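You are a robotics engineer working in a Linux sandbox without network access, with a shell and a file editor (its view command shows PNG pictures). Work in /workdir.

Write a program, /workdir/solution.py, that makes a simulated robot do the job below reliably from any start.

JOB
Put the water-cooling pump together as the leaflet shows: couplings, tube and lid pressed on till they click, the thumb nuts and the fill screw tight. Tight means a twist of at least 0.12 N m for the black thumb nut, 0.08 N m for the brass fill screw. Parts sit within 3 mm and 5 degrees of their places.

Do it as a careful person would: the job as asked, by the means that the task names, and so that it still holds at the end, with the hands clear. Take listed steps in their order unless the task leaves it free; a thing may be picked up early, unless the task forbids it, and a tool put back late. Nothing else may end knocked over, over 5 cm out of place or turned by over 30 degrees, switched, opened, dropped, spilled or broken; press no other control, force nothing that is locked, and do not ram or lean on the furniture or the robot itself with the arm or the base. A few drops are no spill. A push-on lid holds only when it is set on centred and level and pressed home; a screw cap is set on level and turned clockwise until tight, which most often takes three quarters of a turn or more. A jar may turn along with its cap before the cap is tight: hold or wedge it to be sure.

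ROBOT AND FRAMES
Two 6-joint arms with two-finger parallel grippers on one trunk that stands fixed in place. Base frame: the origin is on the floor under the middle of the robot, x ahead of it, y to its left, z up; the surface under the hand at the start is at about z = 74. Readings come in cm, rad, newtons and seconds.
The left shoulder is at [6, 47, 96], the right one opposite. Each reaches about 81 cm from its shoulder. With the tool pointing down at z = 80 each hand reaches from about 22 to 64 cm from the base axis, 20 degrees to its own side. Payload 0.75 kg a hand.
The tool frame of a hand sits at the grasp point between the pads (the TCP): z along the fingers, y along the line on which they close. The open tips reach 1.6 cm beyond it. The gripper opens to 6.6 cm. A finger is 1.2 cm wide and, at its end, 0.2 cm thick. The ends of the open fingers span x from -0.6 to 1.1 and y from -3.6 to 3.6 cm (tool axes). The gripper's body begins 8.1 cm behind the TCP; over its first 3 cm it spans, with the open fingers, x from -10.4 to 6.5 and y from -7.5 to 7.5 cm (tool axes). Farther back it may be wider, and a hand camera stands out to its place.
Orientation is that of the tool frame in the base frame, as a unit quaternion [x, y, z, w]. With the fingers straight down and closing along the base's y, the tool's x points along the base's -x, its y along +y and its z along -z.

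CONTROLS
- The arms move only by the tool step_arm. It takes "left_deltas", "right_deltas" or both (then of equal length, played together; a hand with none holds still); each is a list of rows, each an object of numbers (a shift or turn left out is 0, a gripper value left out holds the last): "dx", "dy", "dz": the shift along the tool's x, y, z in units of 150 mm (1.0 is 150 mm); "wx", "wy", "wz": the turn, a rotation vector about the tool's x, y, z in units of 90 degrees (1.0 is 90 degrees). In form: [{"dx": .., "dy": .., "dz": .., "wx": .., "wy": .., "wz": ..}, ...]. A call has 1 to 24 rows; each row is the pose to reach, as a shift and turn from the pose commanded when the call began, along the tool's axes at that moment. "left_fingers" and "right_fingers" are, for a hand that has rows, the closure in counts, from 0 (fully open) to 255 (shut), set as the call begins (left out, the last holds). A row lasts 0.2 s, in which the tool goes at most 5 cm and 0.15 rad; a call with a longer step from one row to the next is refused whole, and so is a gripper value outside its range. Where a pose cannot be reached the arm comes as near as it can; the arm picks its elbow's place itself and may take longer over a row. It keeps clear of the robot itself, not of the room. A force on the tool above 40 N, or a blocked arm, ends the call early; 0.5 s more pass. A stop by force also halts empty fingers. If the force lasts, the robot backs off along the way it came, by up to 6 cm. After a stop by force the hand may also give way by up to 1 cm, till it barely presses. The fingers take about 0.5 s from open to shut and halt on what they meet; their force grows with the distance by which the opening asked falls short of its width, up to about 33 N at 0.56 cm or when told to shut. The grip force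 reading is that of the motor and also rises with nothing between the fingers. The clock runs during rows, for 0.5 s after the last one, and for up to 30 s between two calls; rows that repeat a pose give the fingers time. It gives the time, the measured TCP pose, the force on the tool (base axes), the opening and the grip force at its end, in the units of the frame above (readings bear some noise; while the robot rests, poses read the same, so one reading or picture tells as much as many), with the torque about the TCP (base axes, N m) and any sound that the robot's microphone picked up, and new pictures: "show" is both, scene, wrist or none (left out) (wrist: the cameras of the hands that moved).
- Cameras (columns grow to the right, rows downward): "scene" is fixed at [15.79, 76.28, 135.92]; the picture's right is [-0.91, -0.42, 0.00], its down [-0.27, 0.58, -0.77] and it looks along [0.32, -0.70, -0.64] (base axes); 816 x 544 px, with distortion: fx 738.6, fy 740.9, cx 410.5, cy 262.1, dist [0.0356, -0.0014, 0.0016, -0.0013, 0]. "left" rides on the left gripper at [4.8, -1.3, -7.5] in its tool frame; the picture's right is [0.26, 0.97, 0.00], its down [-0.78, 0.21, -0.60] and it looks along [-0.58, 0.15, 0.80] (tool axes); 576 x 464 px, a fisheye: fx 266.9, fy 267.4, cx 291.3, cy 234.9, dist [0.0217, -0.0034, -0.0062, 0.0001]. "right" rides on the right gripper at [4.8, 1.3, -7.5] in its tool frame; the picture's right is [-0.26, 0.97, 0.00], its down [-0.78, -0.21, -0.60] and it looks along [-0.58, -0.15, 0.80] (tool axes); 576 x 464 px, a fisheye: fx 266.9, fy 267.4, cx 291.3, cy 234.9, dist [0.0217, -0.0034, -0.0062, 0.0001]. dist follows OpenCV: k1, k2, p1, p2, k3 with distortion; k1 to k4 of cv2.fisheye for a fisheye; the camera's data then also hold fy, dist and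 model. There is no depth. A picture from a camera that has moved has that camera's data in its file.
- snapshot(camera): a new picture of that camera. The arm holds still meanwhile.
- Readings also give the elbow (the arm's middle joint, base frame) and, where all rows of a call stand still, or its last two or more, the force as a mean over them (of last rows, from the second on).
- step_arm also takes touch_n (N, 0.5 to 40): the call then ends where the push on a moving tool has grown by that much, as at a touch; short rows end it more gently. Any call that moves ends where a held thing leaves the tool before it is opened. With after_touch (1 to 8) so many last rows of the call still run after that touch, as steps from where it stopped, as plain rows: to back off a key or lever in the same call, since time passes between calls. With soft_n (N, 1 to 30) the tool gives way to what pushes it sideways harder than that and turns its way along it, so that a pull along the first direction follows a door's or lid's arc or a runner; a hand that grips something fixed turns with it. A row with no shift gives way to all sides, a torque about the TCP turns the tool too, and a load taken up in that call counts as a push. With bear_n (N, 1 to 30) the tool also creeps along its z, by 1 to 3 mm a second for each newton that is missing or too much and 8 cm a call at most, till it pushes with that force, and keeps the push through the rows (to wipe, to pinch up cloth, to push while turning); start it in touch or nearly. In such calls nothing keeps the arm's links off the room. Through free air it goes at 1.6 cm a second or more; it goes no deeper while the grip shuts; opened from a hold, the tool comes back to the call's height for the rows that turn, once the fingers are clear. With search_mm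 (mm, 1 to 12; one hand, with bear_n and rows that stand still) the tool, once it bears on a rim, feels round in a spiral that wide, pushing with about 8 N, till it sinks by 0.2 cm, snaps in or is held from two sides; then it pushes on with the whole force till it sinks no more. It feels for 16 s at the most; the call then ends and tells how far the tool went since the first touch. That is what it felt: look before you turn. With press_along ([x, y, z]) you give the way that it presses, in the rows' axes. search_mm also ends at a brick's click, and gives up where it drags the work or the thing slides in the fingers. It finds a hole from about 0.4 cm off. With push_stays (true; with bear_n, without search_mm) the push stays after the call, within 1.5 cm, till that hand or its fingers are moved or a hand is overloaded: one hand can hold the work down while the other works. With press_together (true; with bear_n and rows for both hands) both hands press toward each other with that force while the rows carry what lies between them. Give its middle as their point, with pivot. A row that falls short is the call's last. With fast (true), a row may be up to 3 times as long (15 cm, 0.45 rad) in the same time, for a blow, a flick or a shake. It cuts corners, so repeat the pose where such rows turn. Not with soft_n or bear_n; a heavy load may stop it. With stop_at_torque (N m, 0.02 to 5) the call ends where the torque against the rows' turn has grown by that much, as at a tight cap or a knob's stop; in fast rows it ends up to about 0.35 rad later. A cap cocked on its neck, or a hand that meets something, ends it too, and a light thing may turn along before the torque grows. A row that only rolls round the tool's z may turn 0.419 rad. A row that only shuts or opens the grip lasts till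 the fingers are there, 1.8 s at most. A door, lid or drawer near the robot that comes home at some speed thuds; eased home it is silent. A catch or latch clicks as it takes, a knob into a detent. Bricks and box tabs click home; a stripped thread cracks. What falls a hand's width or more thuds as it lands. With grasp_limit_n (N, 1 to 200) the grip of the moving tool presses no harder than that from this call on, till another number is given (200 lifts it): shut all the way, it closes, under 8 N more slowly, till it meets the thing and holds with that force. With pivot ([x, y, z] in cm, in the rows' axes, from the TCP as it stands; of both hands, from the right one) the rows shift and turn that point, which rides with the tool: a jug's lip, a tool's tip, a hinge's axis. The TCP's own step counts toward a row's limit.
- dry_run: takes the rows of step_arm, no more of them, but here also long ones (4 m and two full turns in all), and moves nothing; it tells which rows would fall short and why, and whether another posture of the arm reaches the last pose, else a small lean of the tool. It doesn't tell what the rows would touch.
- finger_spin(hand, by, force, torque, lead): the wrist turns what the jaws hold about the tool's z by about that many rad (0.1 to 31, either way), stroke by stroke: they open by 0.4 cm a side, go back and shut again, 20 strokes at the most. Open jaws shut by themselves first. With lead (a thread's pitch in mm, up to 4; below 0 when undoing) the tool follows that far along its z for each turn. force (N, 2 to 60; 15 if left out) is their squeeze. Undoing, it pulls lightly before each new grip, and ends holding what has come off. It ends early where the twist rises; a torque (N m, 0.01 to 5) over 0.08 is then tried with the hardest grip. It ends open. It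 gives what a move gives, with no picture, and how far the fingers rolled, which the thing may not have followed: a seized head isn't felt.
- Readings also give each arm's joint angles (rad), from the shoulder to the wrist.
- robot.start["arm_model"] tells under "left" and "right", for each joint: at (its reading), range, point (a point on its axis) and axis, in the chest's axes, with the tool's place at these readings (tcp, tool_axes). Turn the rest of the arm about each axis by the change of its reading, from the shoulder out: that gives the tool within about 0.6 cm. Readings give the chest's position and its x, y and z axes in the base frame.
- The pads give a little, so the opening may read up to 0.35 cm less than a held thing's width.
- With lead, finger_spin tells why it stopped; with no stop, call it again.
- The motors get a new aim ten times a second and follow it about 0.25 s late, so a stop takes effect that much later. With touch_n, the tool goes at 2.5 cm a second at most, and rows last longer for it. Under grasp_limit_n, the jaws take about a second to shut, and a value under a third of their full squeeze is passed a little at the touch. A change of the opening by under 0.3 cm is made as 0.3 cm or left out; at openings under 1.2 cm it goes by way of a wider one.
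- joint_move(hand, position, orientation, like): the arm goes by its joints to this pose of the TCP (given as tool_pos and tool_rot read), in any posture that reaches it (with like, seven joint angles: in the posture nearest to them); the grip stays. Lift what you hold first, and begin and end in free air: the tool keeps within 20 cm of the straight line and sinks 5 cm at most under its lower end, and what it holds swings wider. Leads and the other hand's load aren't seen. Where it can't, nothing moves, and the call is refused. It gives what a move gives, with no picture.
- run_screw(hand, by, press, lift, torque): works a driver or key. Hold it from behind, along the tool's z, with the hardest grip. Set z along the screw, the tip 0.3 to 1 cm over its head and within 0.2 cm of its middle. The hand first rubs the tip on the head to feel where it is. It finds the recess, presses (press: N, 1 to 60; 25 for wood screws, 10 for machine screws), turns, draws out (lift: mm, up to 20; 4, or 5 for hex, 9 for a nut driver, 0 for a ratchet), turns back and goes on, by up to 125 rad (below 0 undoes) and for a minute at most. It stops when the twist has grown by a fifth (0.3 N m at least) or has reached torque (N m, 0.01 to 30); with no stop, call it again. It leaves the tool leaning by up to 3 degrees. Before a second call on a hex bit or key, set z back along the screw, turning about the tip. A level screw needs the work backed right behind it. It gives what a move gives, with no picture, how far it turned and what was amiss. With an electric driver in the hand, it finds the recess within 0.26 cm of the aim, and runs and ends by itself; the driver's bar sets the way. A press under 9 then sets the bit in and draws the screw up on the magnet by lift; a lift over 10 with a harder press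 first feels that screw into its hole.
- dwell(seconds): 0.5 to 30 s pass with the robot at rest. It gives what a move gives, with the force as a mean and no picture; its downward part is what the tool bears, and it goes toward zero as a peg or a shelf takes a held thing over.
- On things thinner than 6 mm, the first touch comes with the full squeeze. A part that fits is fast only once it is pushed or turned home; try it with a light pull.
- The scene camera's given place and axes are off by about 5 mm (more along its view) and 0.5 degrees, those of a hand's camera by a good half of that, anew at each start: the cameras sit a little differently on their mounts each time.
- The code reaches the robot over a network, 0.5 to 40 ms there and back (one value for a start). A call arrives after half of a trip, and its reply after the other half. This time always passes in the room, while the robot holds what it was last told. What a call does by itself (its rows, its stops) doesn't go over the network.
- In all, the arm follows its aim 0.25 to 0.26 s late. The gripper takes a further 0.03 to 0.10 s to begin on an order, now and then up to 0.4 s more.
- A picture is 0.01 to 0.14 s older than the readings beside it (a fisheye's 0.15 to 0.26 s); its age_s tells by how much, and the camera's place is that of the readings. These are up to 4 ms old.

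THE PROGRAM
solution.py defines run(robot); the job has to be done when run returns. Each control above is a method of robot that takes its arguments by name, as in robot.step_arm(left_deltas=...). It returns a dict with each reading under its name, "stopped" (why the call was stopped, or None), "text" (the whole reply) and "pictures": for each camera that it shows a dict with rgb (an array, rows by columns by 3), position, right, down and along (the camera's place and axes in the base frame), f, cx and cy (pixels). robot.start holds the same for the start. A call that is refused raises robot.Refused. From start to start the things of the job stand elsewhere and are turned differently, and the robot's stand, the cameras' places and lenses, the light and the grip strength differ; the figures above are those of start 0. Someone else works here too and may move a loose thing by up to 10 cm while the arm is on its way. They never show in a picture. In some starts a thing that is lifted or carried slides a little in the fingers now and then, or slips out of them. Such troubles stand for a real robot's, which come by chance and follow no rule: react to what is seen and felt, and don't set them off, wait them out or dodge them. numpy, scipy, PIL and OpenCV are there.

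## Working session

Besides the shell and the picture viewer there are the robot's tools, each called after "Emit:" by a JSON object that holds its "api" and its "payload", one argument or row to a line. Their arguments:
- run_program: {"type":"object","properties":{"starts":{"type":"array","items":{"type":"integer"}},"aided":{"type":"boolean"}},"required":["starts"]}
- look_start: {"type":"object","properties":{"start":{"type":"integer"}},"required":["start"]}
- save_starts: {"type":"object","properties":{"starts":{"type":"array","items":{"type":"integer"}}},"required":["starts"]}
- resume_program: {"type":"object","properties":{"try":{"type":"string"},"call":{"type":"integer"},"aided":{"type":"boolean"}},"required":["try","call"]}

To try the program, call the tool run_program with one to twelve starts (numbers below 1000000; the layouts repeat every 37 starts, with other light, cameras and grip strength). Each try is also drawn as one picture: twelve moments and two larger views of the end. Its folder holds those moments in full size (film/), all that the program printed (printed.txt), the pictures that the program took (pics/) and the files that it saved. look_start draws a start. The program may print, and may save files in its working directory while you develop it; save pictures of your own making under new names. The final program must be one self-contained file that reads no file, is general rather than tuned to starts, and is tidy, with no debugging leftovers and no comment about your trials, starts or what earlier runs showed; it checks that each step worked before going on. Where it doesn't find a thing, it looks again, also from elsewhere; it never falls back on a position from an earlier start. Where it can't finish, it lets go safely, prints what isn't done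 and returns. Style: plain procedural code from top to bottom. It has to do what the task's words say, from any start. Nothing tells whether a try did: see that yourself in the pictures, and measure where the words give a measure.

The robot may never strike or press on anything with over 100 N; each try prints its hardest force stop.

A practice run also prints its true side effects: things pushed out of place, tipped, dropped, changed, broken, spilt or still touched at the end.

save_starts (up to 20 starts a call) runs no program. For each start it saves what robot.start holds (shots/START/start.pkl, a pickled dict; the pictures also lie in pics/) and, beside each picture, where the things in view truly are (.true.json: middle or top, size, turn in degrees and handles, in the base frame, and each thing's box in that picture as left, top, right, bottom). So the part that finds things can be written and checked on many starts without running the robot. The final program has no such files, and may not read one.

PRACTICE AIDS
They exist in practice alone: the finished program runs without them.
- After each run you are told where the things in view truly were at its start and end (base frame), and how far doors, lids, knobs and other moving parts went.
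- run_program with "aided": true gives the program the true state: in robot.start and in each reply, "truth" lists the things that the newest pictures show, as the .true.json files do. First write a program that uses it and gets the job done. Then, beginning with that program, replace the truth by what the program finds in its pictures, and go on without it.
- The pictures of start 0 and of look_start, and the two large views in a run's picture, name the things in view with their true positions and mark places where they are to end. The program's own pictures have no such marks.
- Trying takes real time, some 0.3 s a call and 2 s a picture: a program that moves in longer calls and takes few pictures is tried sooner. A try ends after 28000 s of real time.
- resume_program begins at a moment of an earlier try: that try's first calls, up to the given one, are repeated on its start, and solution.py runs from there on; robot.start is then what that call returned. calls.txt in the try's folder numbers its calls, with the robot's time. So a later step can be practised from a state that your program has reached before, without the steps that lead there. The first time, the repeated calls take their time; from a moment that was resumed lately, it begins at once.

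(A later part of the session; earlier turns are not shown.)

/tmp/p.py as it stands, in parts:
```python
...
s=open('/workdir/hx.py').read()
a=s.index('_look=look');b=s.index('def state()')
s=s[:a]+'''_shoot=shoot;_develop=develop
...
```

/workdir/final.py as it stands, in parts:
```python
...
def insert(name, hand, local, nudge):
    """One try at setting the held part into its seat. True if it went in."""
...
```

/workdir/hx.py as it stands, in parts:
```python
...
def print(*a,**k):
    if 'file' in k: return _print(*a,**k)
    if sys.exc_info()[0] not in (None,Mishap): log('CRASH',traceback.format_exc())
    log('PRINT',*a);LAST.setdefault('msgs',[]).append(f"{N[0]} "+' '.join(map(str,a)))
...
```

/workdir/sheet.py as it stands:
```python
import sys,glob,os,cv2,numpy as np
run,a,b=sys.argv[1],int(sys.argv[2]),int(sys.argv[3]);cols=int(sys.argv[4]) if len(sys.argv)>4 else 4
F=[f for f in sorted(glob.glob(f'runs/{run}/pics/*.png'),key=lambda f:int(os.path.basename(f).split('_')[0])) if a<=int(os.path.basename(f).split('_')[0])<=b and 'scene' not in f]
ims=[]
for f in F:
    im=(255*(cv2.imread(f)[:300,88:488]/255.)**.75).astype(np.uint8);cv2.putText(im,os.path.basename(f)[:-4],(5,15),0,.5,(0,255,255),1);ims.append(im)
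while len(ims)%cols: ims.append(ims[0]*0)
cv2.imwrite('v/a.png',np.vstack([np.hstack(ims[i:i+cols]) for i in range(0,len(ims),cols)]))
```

```bash
cd /workdir && cat > last.py <<'E'
import sys,glob,os,cv2,numpy as np
ims=[]
n=int(sys.argv[1])
for run in sys.argv[2:]:
    F=[f for f in sorted(glob.glob(f'runs/{run}/pics/*.png'),key=lambda f:int(os.path.basename(f).split('_')[0])) if 'scene' not in f][-n:]
    for f in F:
        im=(255*(cv2.imread(f)[:340,88:488]/255.)**.75).astype(np.uint8);cv2.putText(im,run[-4:]+' '+os.path.basename(f)[:-4],(5,15),0,.5,(0,255,255),1);ims.append(im)
cols=4
while len(ims)%cols: ims.append(ims[0]*0)
cv2.imwrite('v/a.png',np.vstack([np.hstack(ims[i:i+cols]) for i in range(0,len(ims),cols)]))
E
python last.py 4 058_start1009 058_start1019 058_start1020; sed -n '/^def review/,/^def /p' solution.py; sed -n '/^def run(/,$p' solution.py
```

```text
def review(name):
    """Goes to look whether a part that nothing holds is on its seat."""
    seat = at(THINGS["body"], SEATS[name])
    hand = min(HANDS, key=lambda h: stretch(h, seat))
    yaw, height = radial(hand, seat), {"strainer": 9.5, "top": 7}.get(name, 4.5)
    travel(hand, lifted(hand, frame(seat - 2 * way(yaw), pointing(yaw)), seat[2] + height))
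    open_wide(hand)
    return sits(hand, look(hand), name)


def take_stock(name):
def run(robot):
    wake(robot)
    try:
        survey()
    except SETBACKS as setback:
        print("The table can't be made out: %s" % setback)
    else:
        assemble()
    finish()
```

View /workdir/v/a.png

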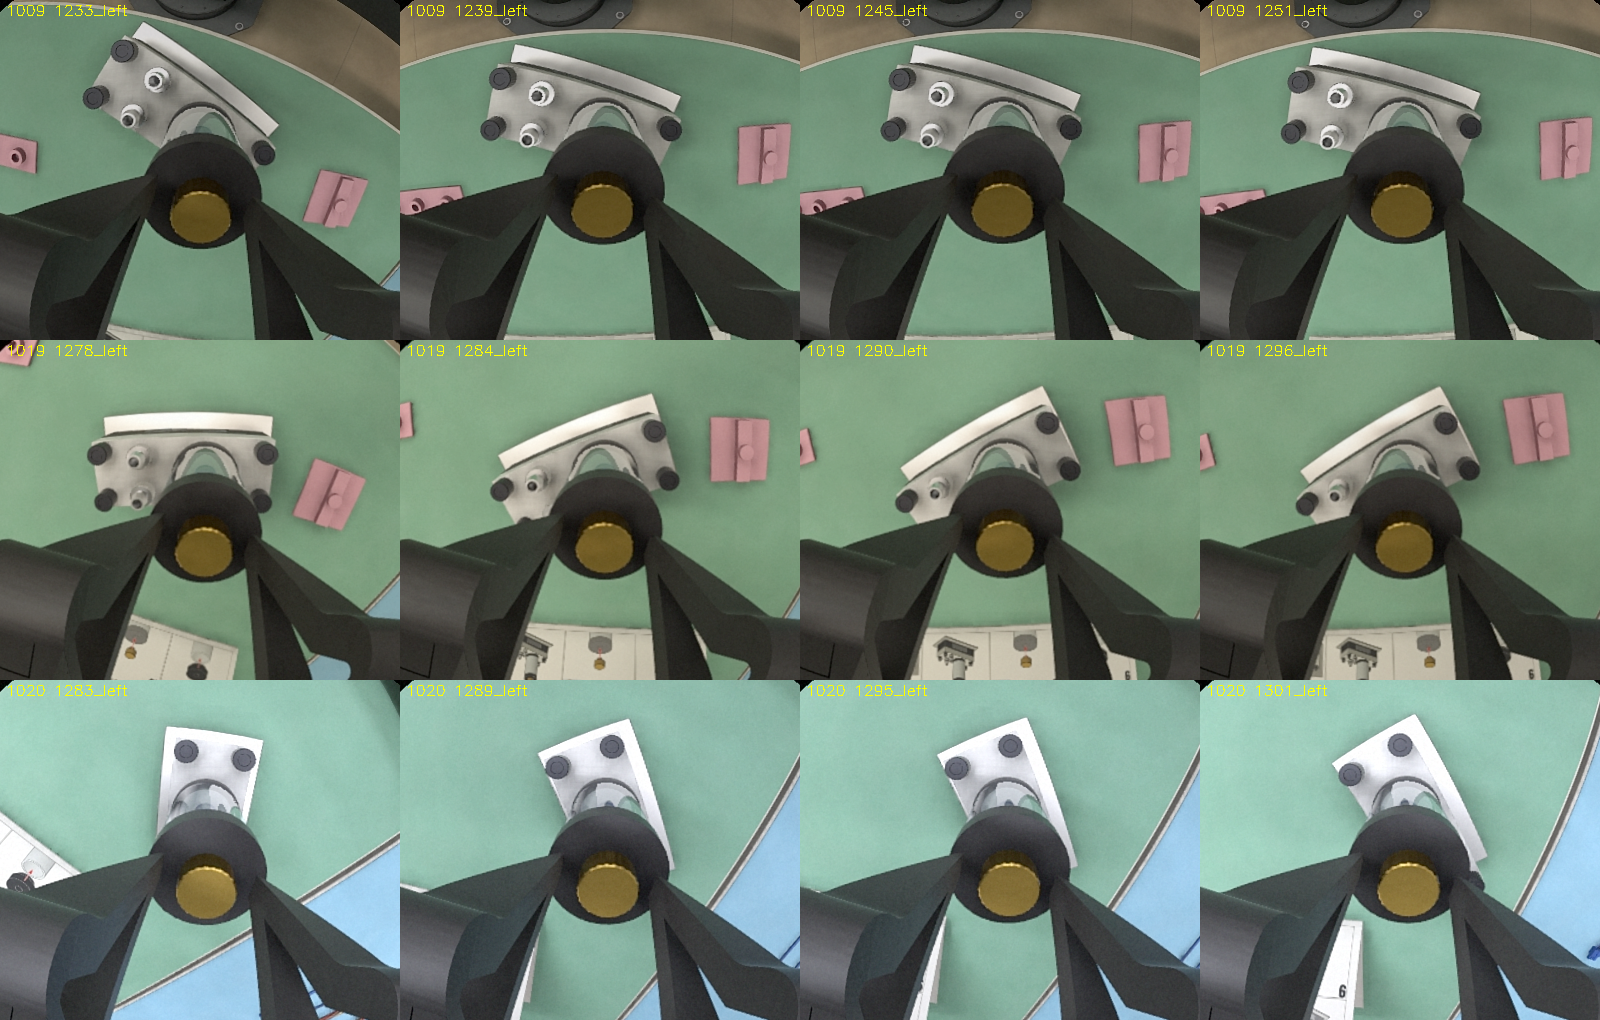

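```bash
cd /workdir && python sheet.py 058_start1020 945 1125 5 && cp v/a.png v/b.png && python sheet.py 058_start1009 940 1090 5; python -c "
import cv2
for f in 'ab':
    im=cv2.imread('v/%s.png'%f);print(im.shape)"
```

```text
(1500, 2000, 3)
(1800, 2000, 3)
```

View /workdir/v/b.png

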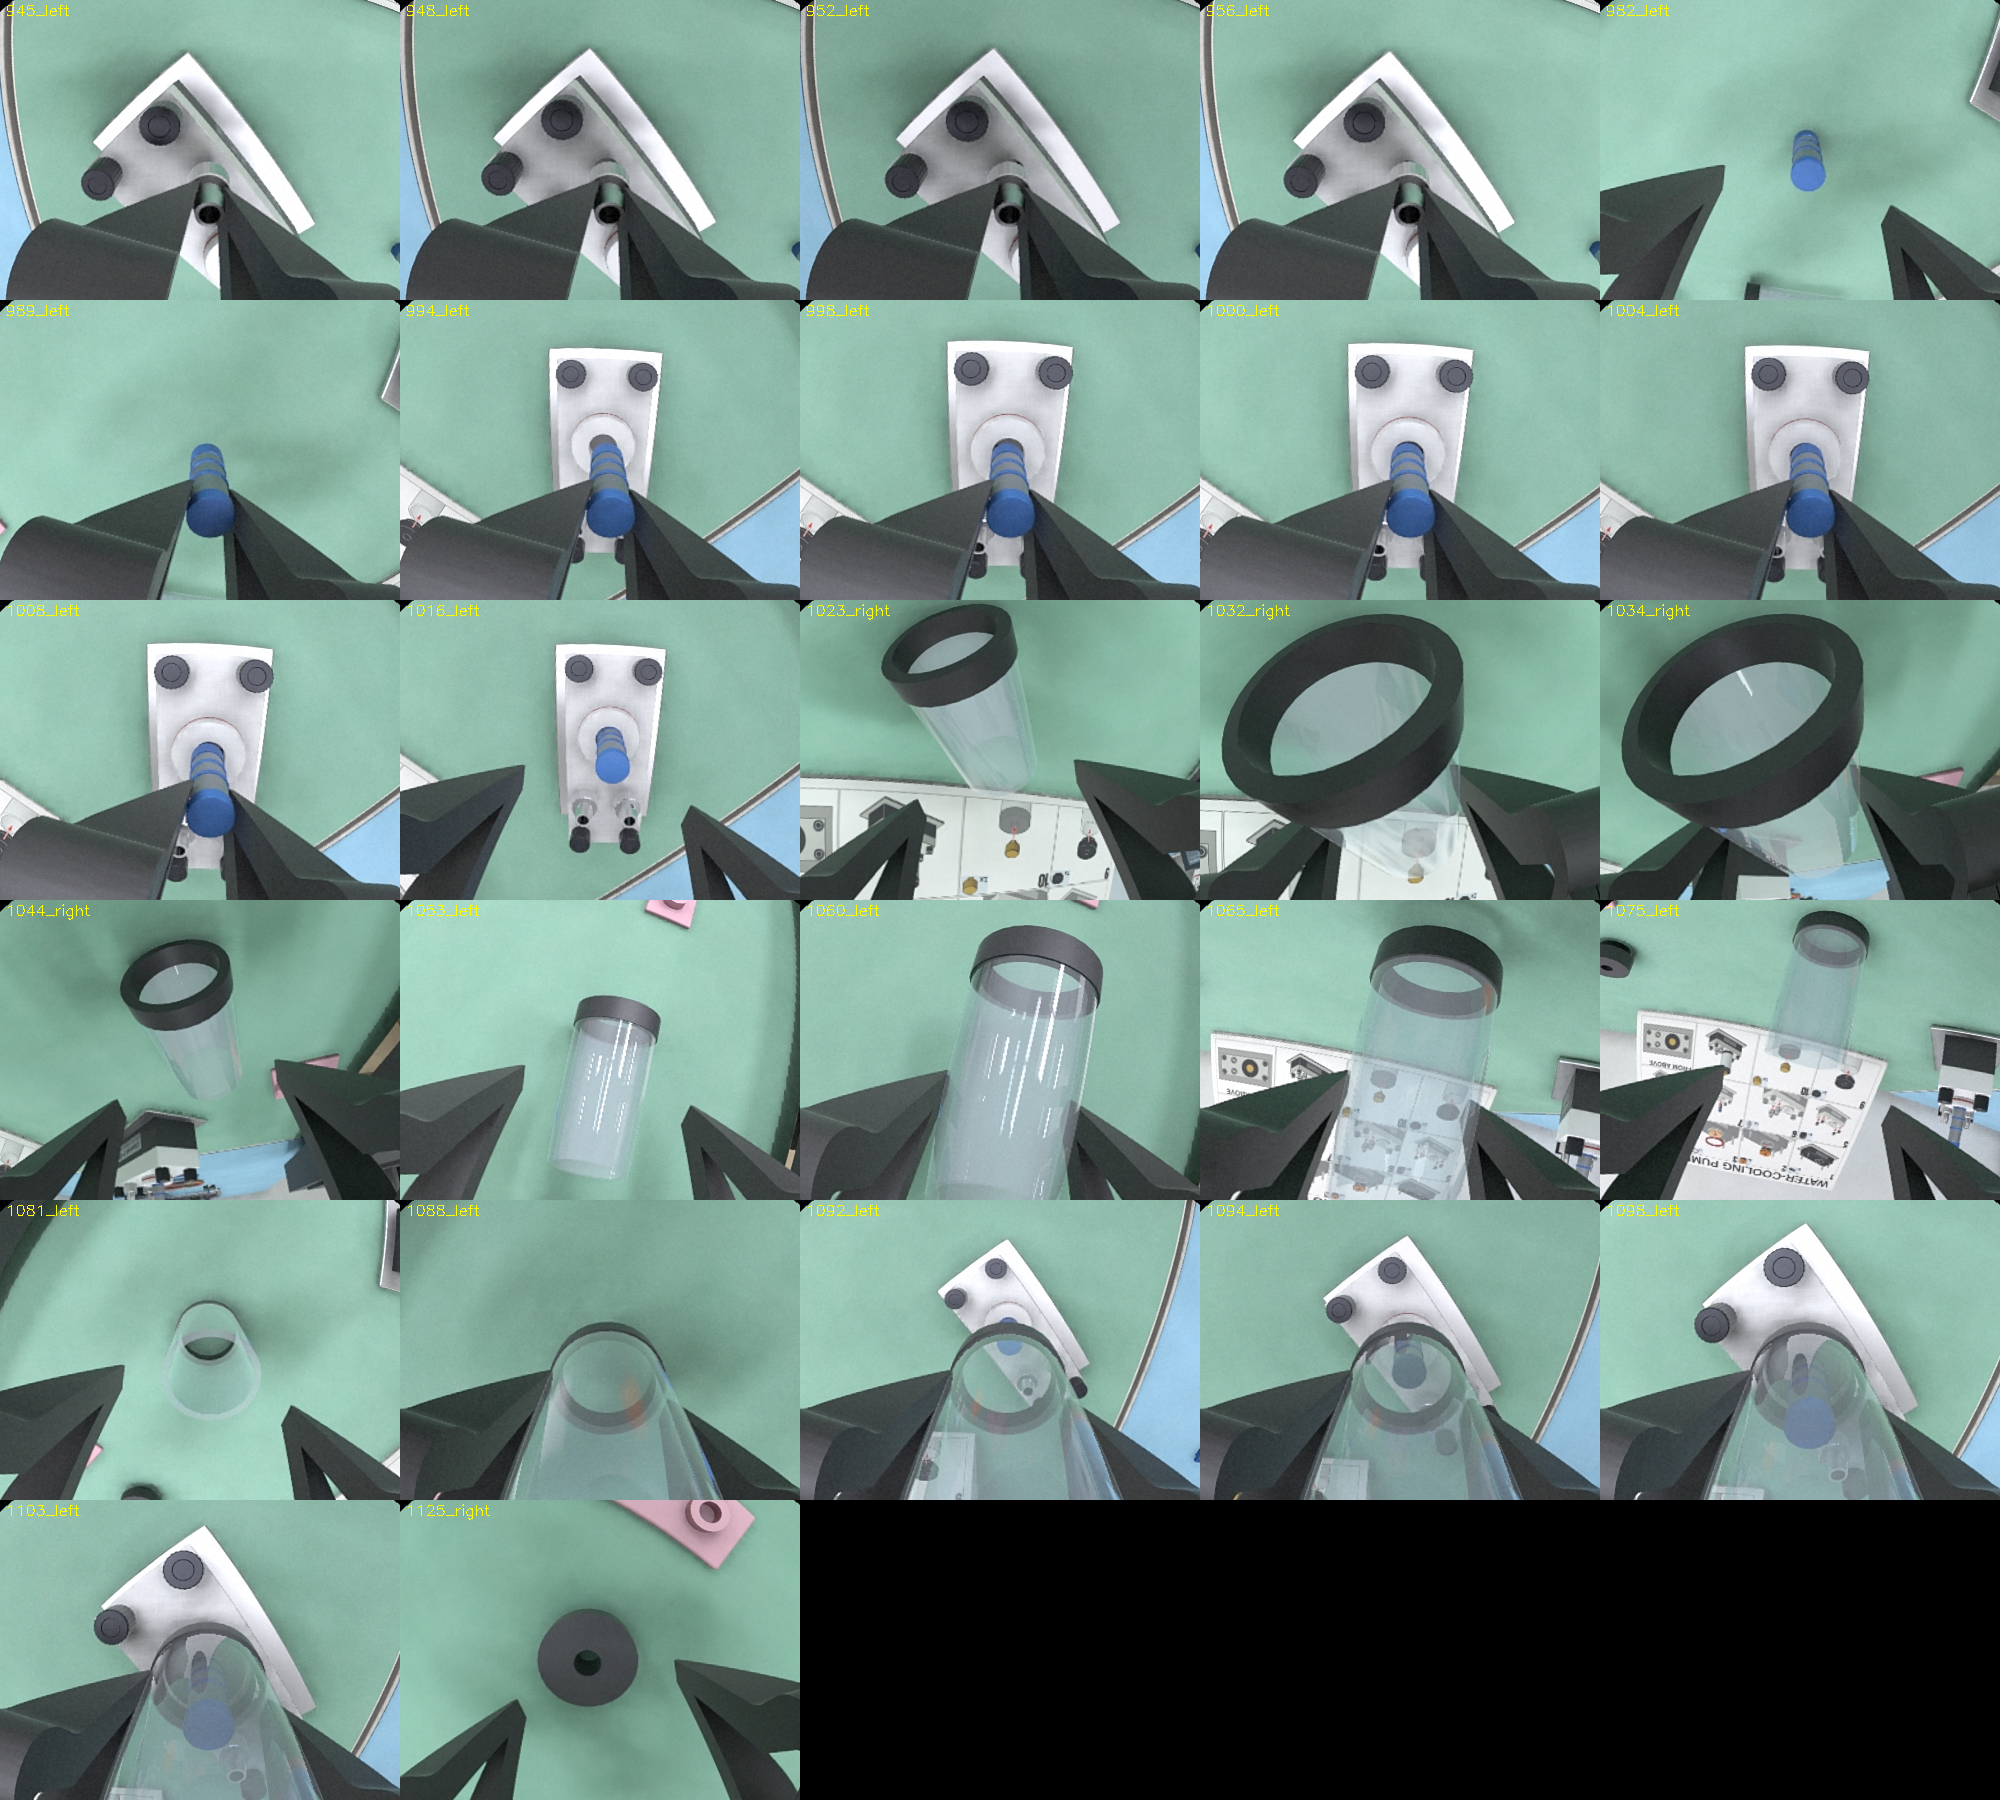

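View /workdir/v/a.png

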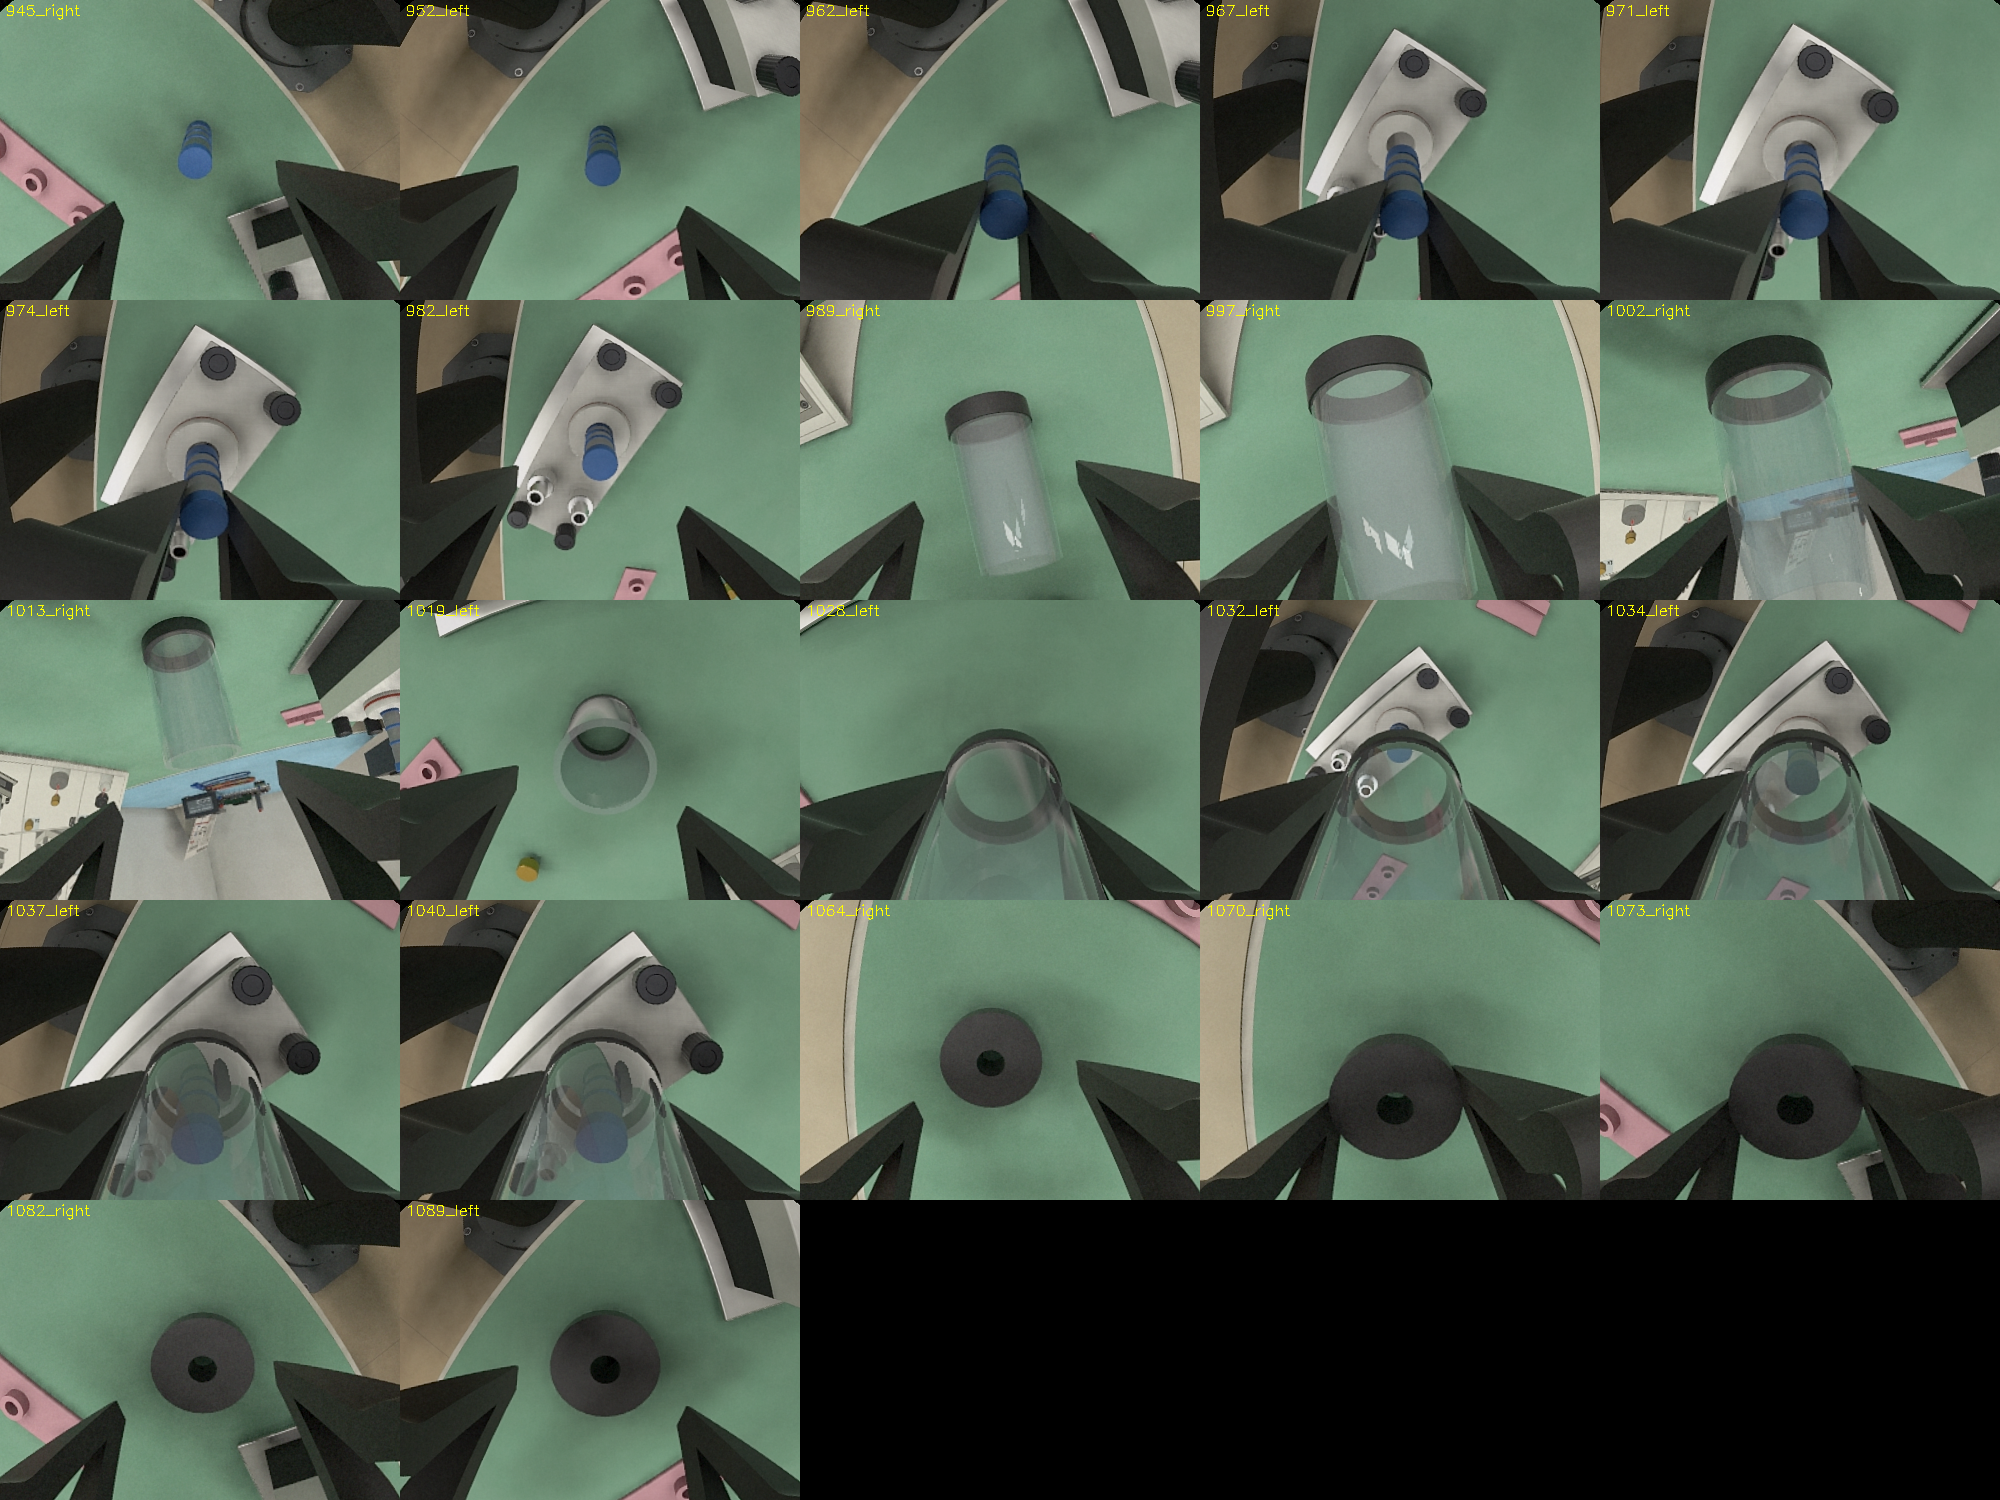

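```bash
cd /workdir && for s in 1022 1018 1014; do ls runs/058_start$s/pics | grep png | grep -v scene | sort -n | head -110 | sed 's/.png//' | tr '\n' ' '; echo; echo; done; python sheet.py 058_start1022 150 460 7; python -c "
import cv2
im=cv2.imread('v/a.png');print(im.shape);cv2.imwrite('v/a.png',cv2.resize(im,None,fx=.7,fy=.7,interpolation=cv2.INTER_AREA))"
```

```text
000_left 000_right 004_left 006_left 009_left 012_left 015_left 017_left 020_left 023_left 027_left 030_left 034_right 037_right 039_right 042_right 045_right 047_right 050_right 053_right 057_right 060_right 071_left 078_left 081_left 090_left 099_right 106_right 110_right 120_right 126_right 146_right 152_right 160_right 166_right 168_right 172_right 179_right 187_right 199_right 205_right 214_right 219_right 225_right 231_right 235_right 239_right 243_right 247_right 254_right 261_left 269_left 275_left 278_left 281_left 287_left 292_left 296_left 300_left 306_left 314_left 318_left 324_left 328_left 334_left 341_left 344_left 350_left 355_left 362_left 373_left 380_right 382_right 389_left 396_left 400_left 402_left 406_left 413_left 417_left 423_left 425_left 431_left 438_left 442_left 448_left 453_left 460_left 465_left 467_left 474_left 483_left 492_right 494_right 498_right 503_right 507_right 509_right 515_right 519_right 523_right 525_right 530_right 538_right 543_right 551_right 554_right 563_right 566_right 572_right 

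000_left 000_right 004_left 006_left 009_left 012_left 015_left 017_left 020_left 023_left 027_left 030_left 034_right 037_right 039_right 042_right 045_right 047_right 050_right 053_right 057_right 060_right 067_right 082_right 088_right 098_right 103_right 106_right 111_right 115_right 123_right 130_left 138_left 144_left 148_left 152_left 161_left 167_left 169_left 172_left 179_right 188_left 195_right 198_right 202_right 209_left 217_left 221_left 224_left 229_left 234_left 240_left 249_left 256_right 262_right 268_right 271_right 286_right 291_right 295_right 298_right 306_right 316_right 324_right 333_right 340_right 349_right 356_right 364_right 370_right 378_right 386_right 393_right 399_right 406_right 418_right 427_right 432_right 436_right 445_right 452_right 462_right 469_right 478_right 488_right 494_right 502_right 509_right 517_right 523_right 529_right 535_right 543_right 549_right 556_right 562_right 570_right 578_right 585_right 592_right 607_right 614_right 619_right 623_right 625_right 634_right 642_right 649_right 657_right 665_right 

000_left 000_right 004_left 006_left 009_left 012_left 015_left 017_left 020_left 023_left 027_left 030_left 034_right 037_right 039_right 042_right 045_right 047_right 050_right 053_right 057_right 060_right 067_right 082_right 090_left 096_left 100_left 111_left 115_left 123_left 126_left 136_left 145_right 155_right 160_right 168_right 174_right 181_right 187_right 189_right 192_right 199_right 204_right 211_right 215_right 224_right 229_right 243_right 250_left 258_left 261_left 272_left 280_right 286_right 289_right 297_right 303_right 315_right 317_right 320_right 324_right 332_right 337_right 341_right 345_right 347_right 351_right 357_right 363_left 369_left 373_left 383_left 388_left 396_left 400_left 402_left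 408_left 412_left 418_left 424_left 428_left 438_left 445_right 455_right 460_right 464_right 473_right 482_right 491_right 501_right 510_right 518_right 525_right 531_right 539_right 546_right 555_right 568_right 575_right 581_right 585_right 589_right 597_right 606_right 615_right 624_right 631_right 639_right 648_right 655_right 

(2400, 2800, 3)
```

View /workdir/v/a.png

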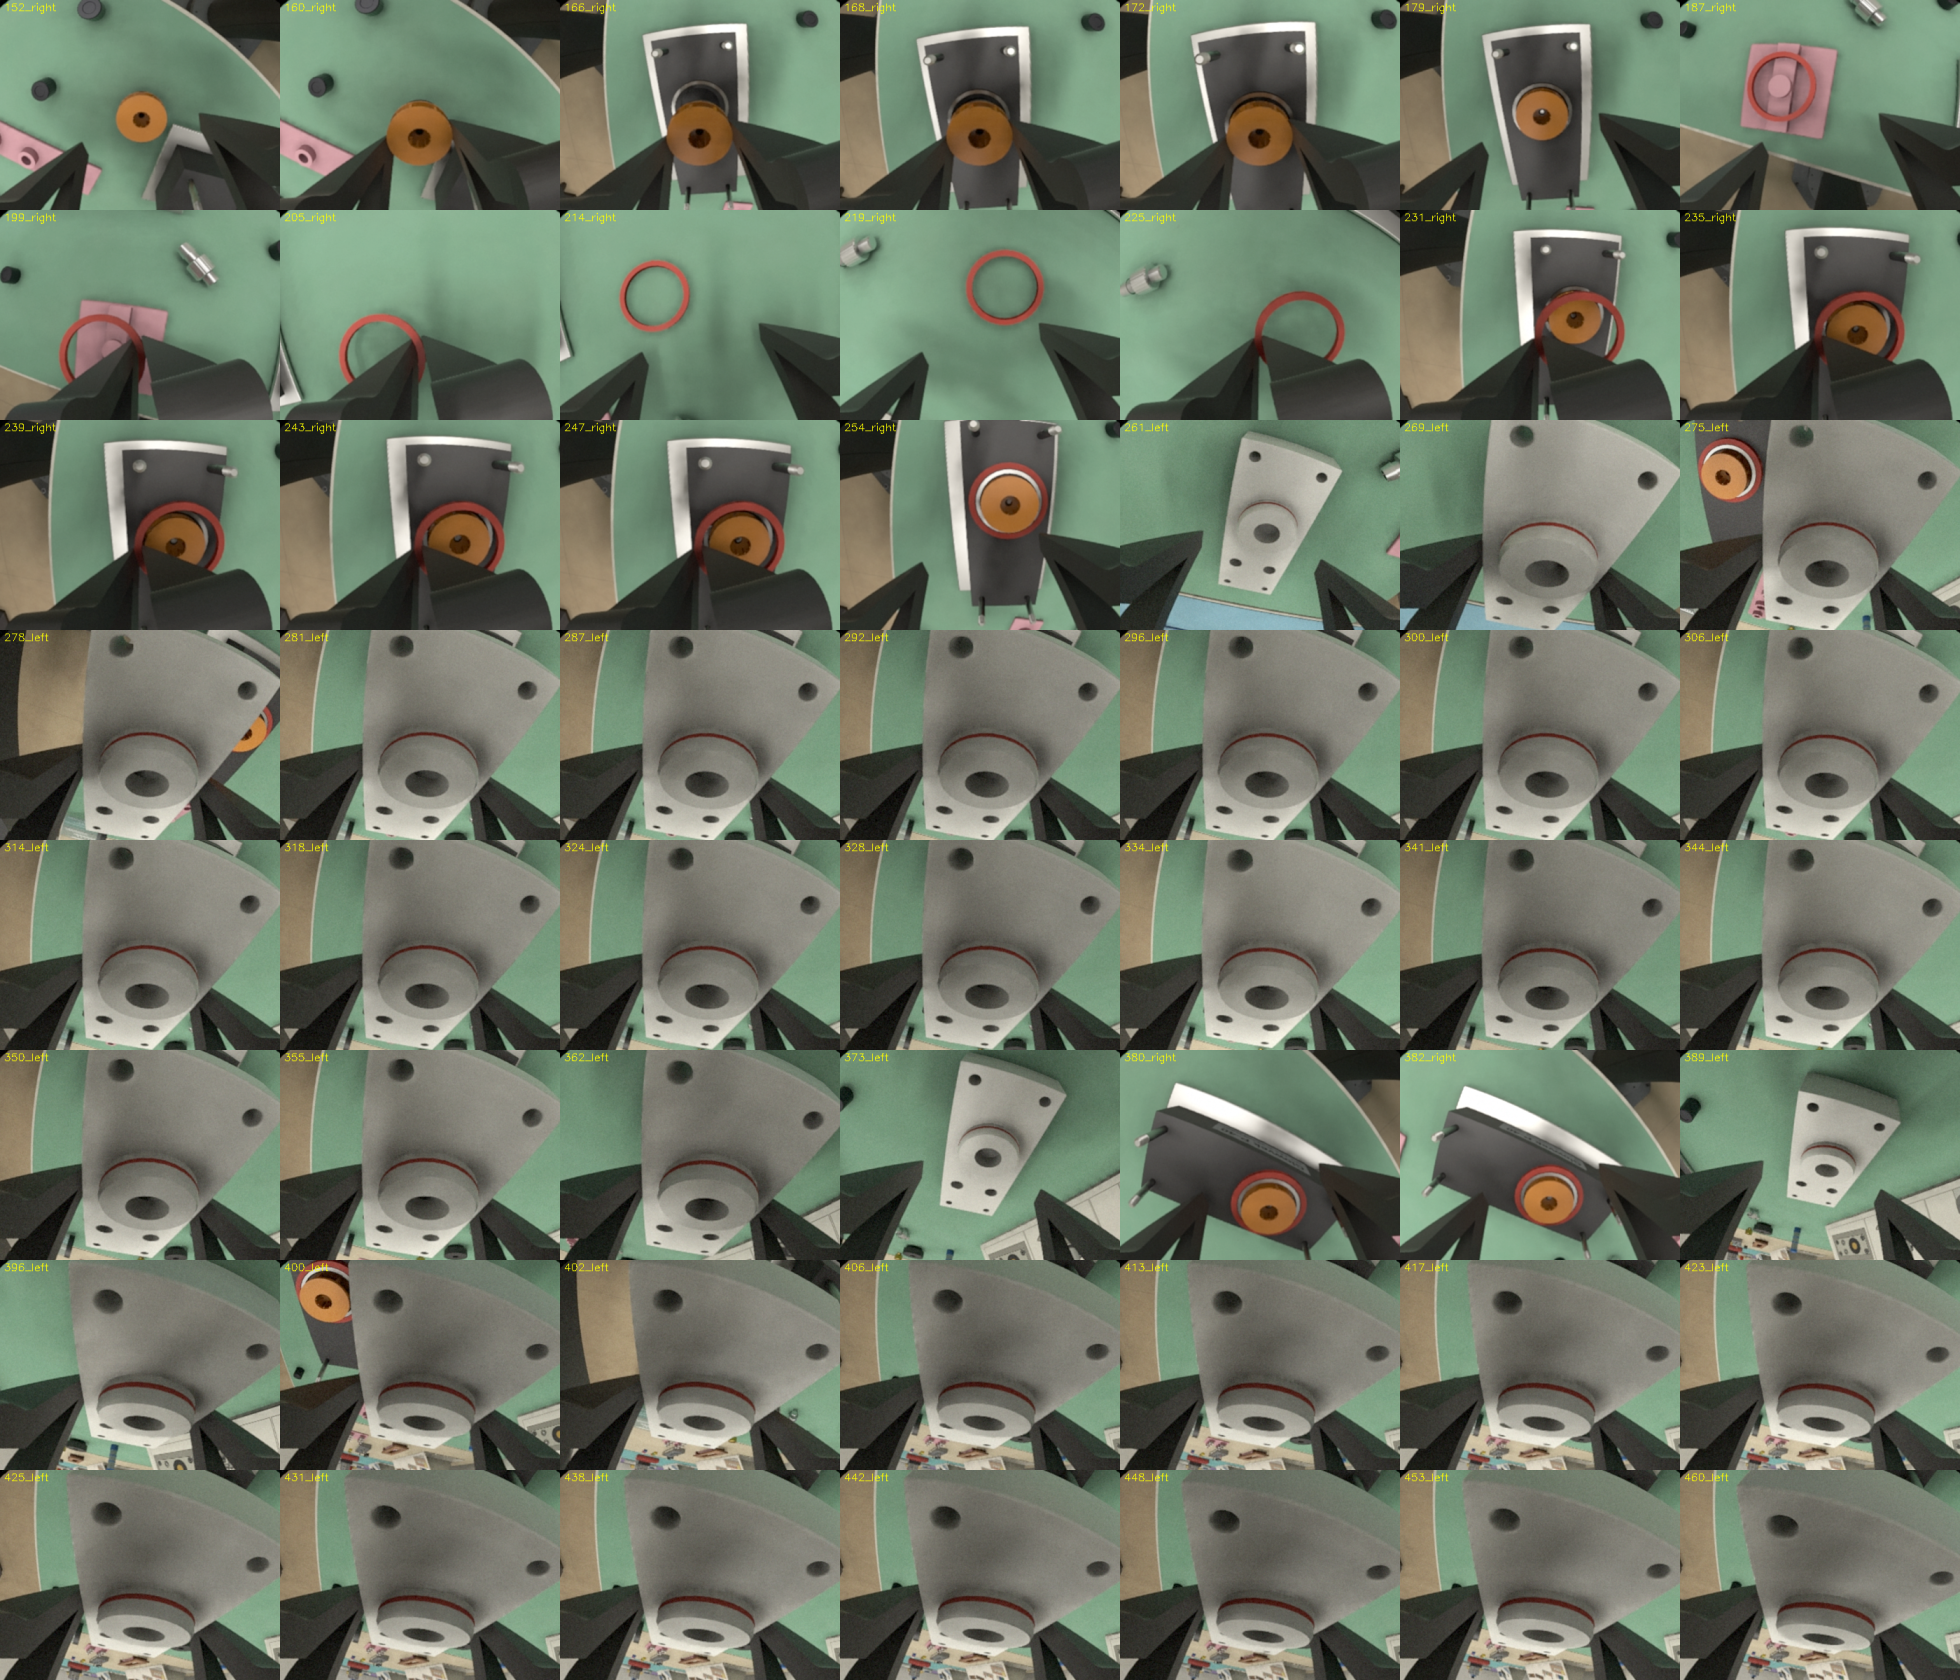

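```bash
cd /workdir && python sheet.py 058_start1022 465 545 6; python -c "
import cv2
im=cv2.imread('v/a.png');print(im.shape);cv2.imwrite('v/b.png',cv2.resize(im,None,fx=.75,fy=.75,interpolation=cv2.INTER_AREA))"
cat > ringsheet.py <<'E'
import sys,glob,os,cv2,numpy as np
ims=[]
for run in sys.argv[1:]:
    F=[f for f in sorted(glob.glob(f'runs/{run}/pics/*.png'),key=lambda f:int(os.path.basename(f).split('_')[0])) if 'scene' not in f]
    keep=[]
    for f in F:
        n=int(os.path.basename(f).split('_')[0])
        if n<62 or n>620: continue
        im=cv2.imread(f);h=cv2.cvtColor(im,cv2.COLOR_BGR2HSV).astype(int)
        o=((h[...,0]>8)&(h[...,0]<19)&(h[...,1]>150)&(h[...,2]>60)).astype(np.uint8)
        k,l,st,c=cv2.connectedComponentsWithStats(o)
        if k<2: continue
        i=1+st[1:,4].argmax()
        if st[i,4]<1100: continue
        x,y=c[i].astype(int)
        r=((h[...,0]<7)|(h[...,0]>172))&(h[...,1]>110)
        if r[max(y-70,0):y+70,max(x-70,0):x+70].sum()<350: continue
        p=cv2.copyMakeBorder(im,100,100,100,100,0)[y:y+200,x:x+200]
        p=(255*(p/255.)**.75).astype(np.uint8);cv2.putText(p,run[-4:]+' '+os.path.basename(f)[:-4],(3,12),0,.42,(0,255,255),1)
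        keep.append(p)
    keep=keep[-4:]
    while len(keep)<4: keep.insert(0,np.zeros((200,200,3),np.uint8))
    ims+=keep
cv2.imwrite('v/a.png',np.vstack([np.hstack(ims[i:i+8]) for i in range(0,len(ims),8)]))
E
python ringsheet.py $(ls runs | grep ^058)
```

```text
(900, 2400, 3)
```

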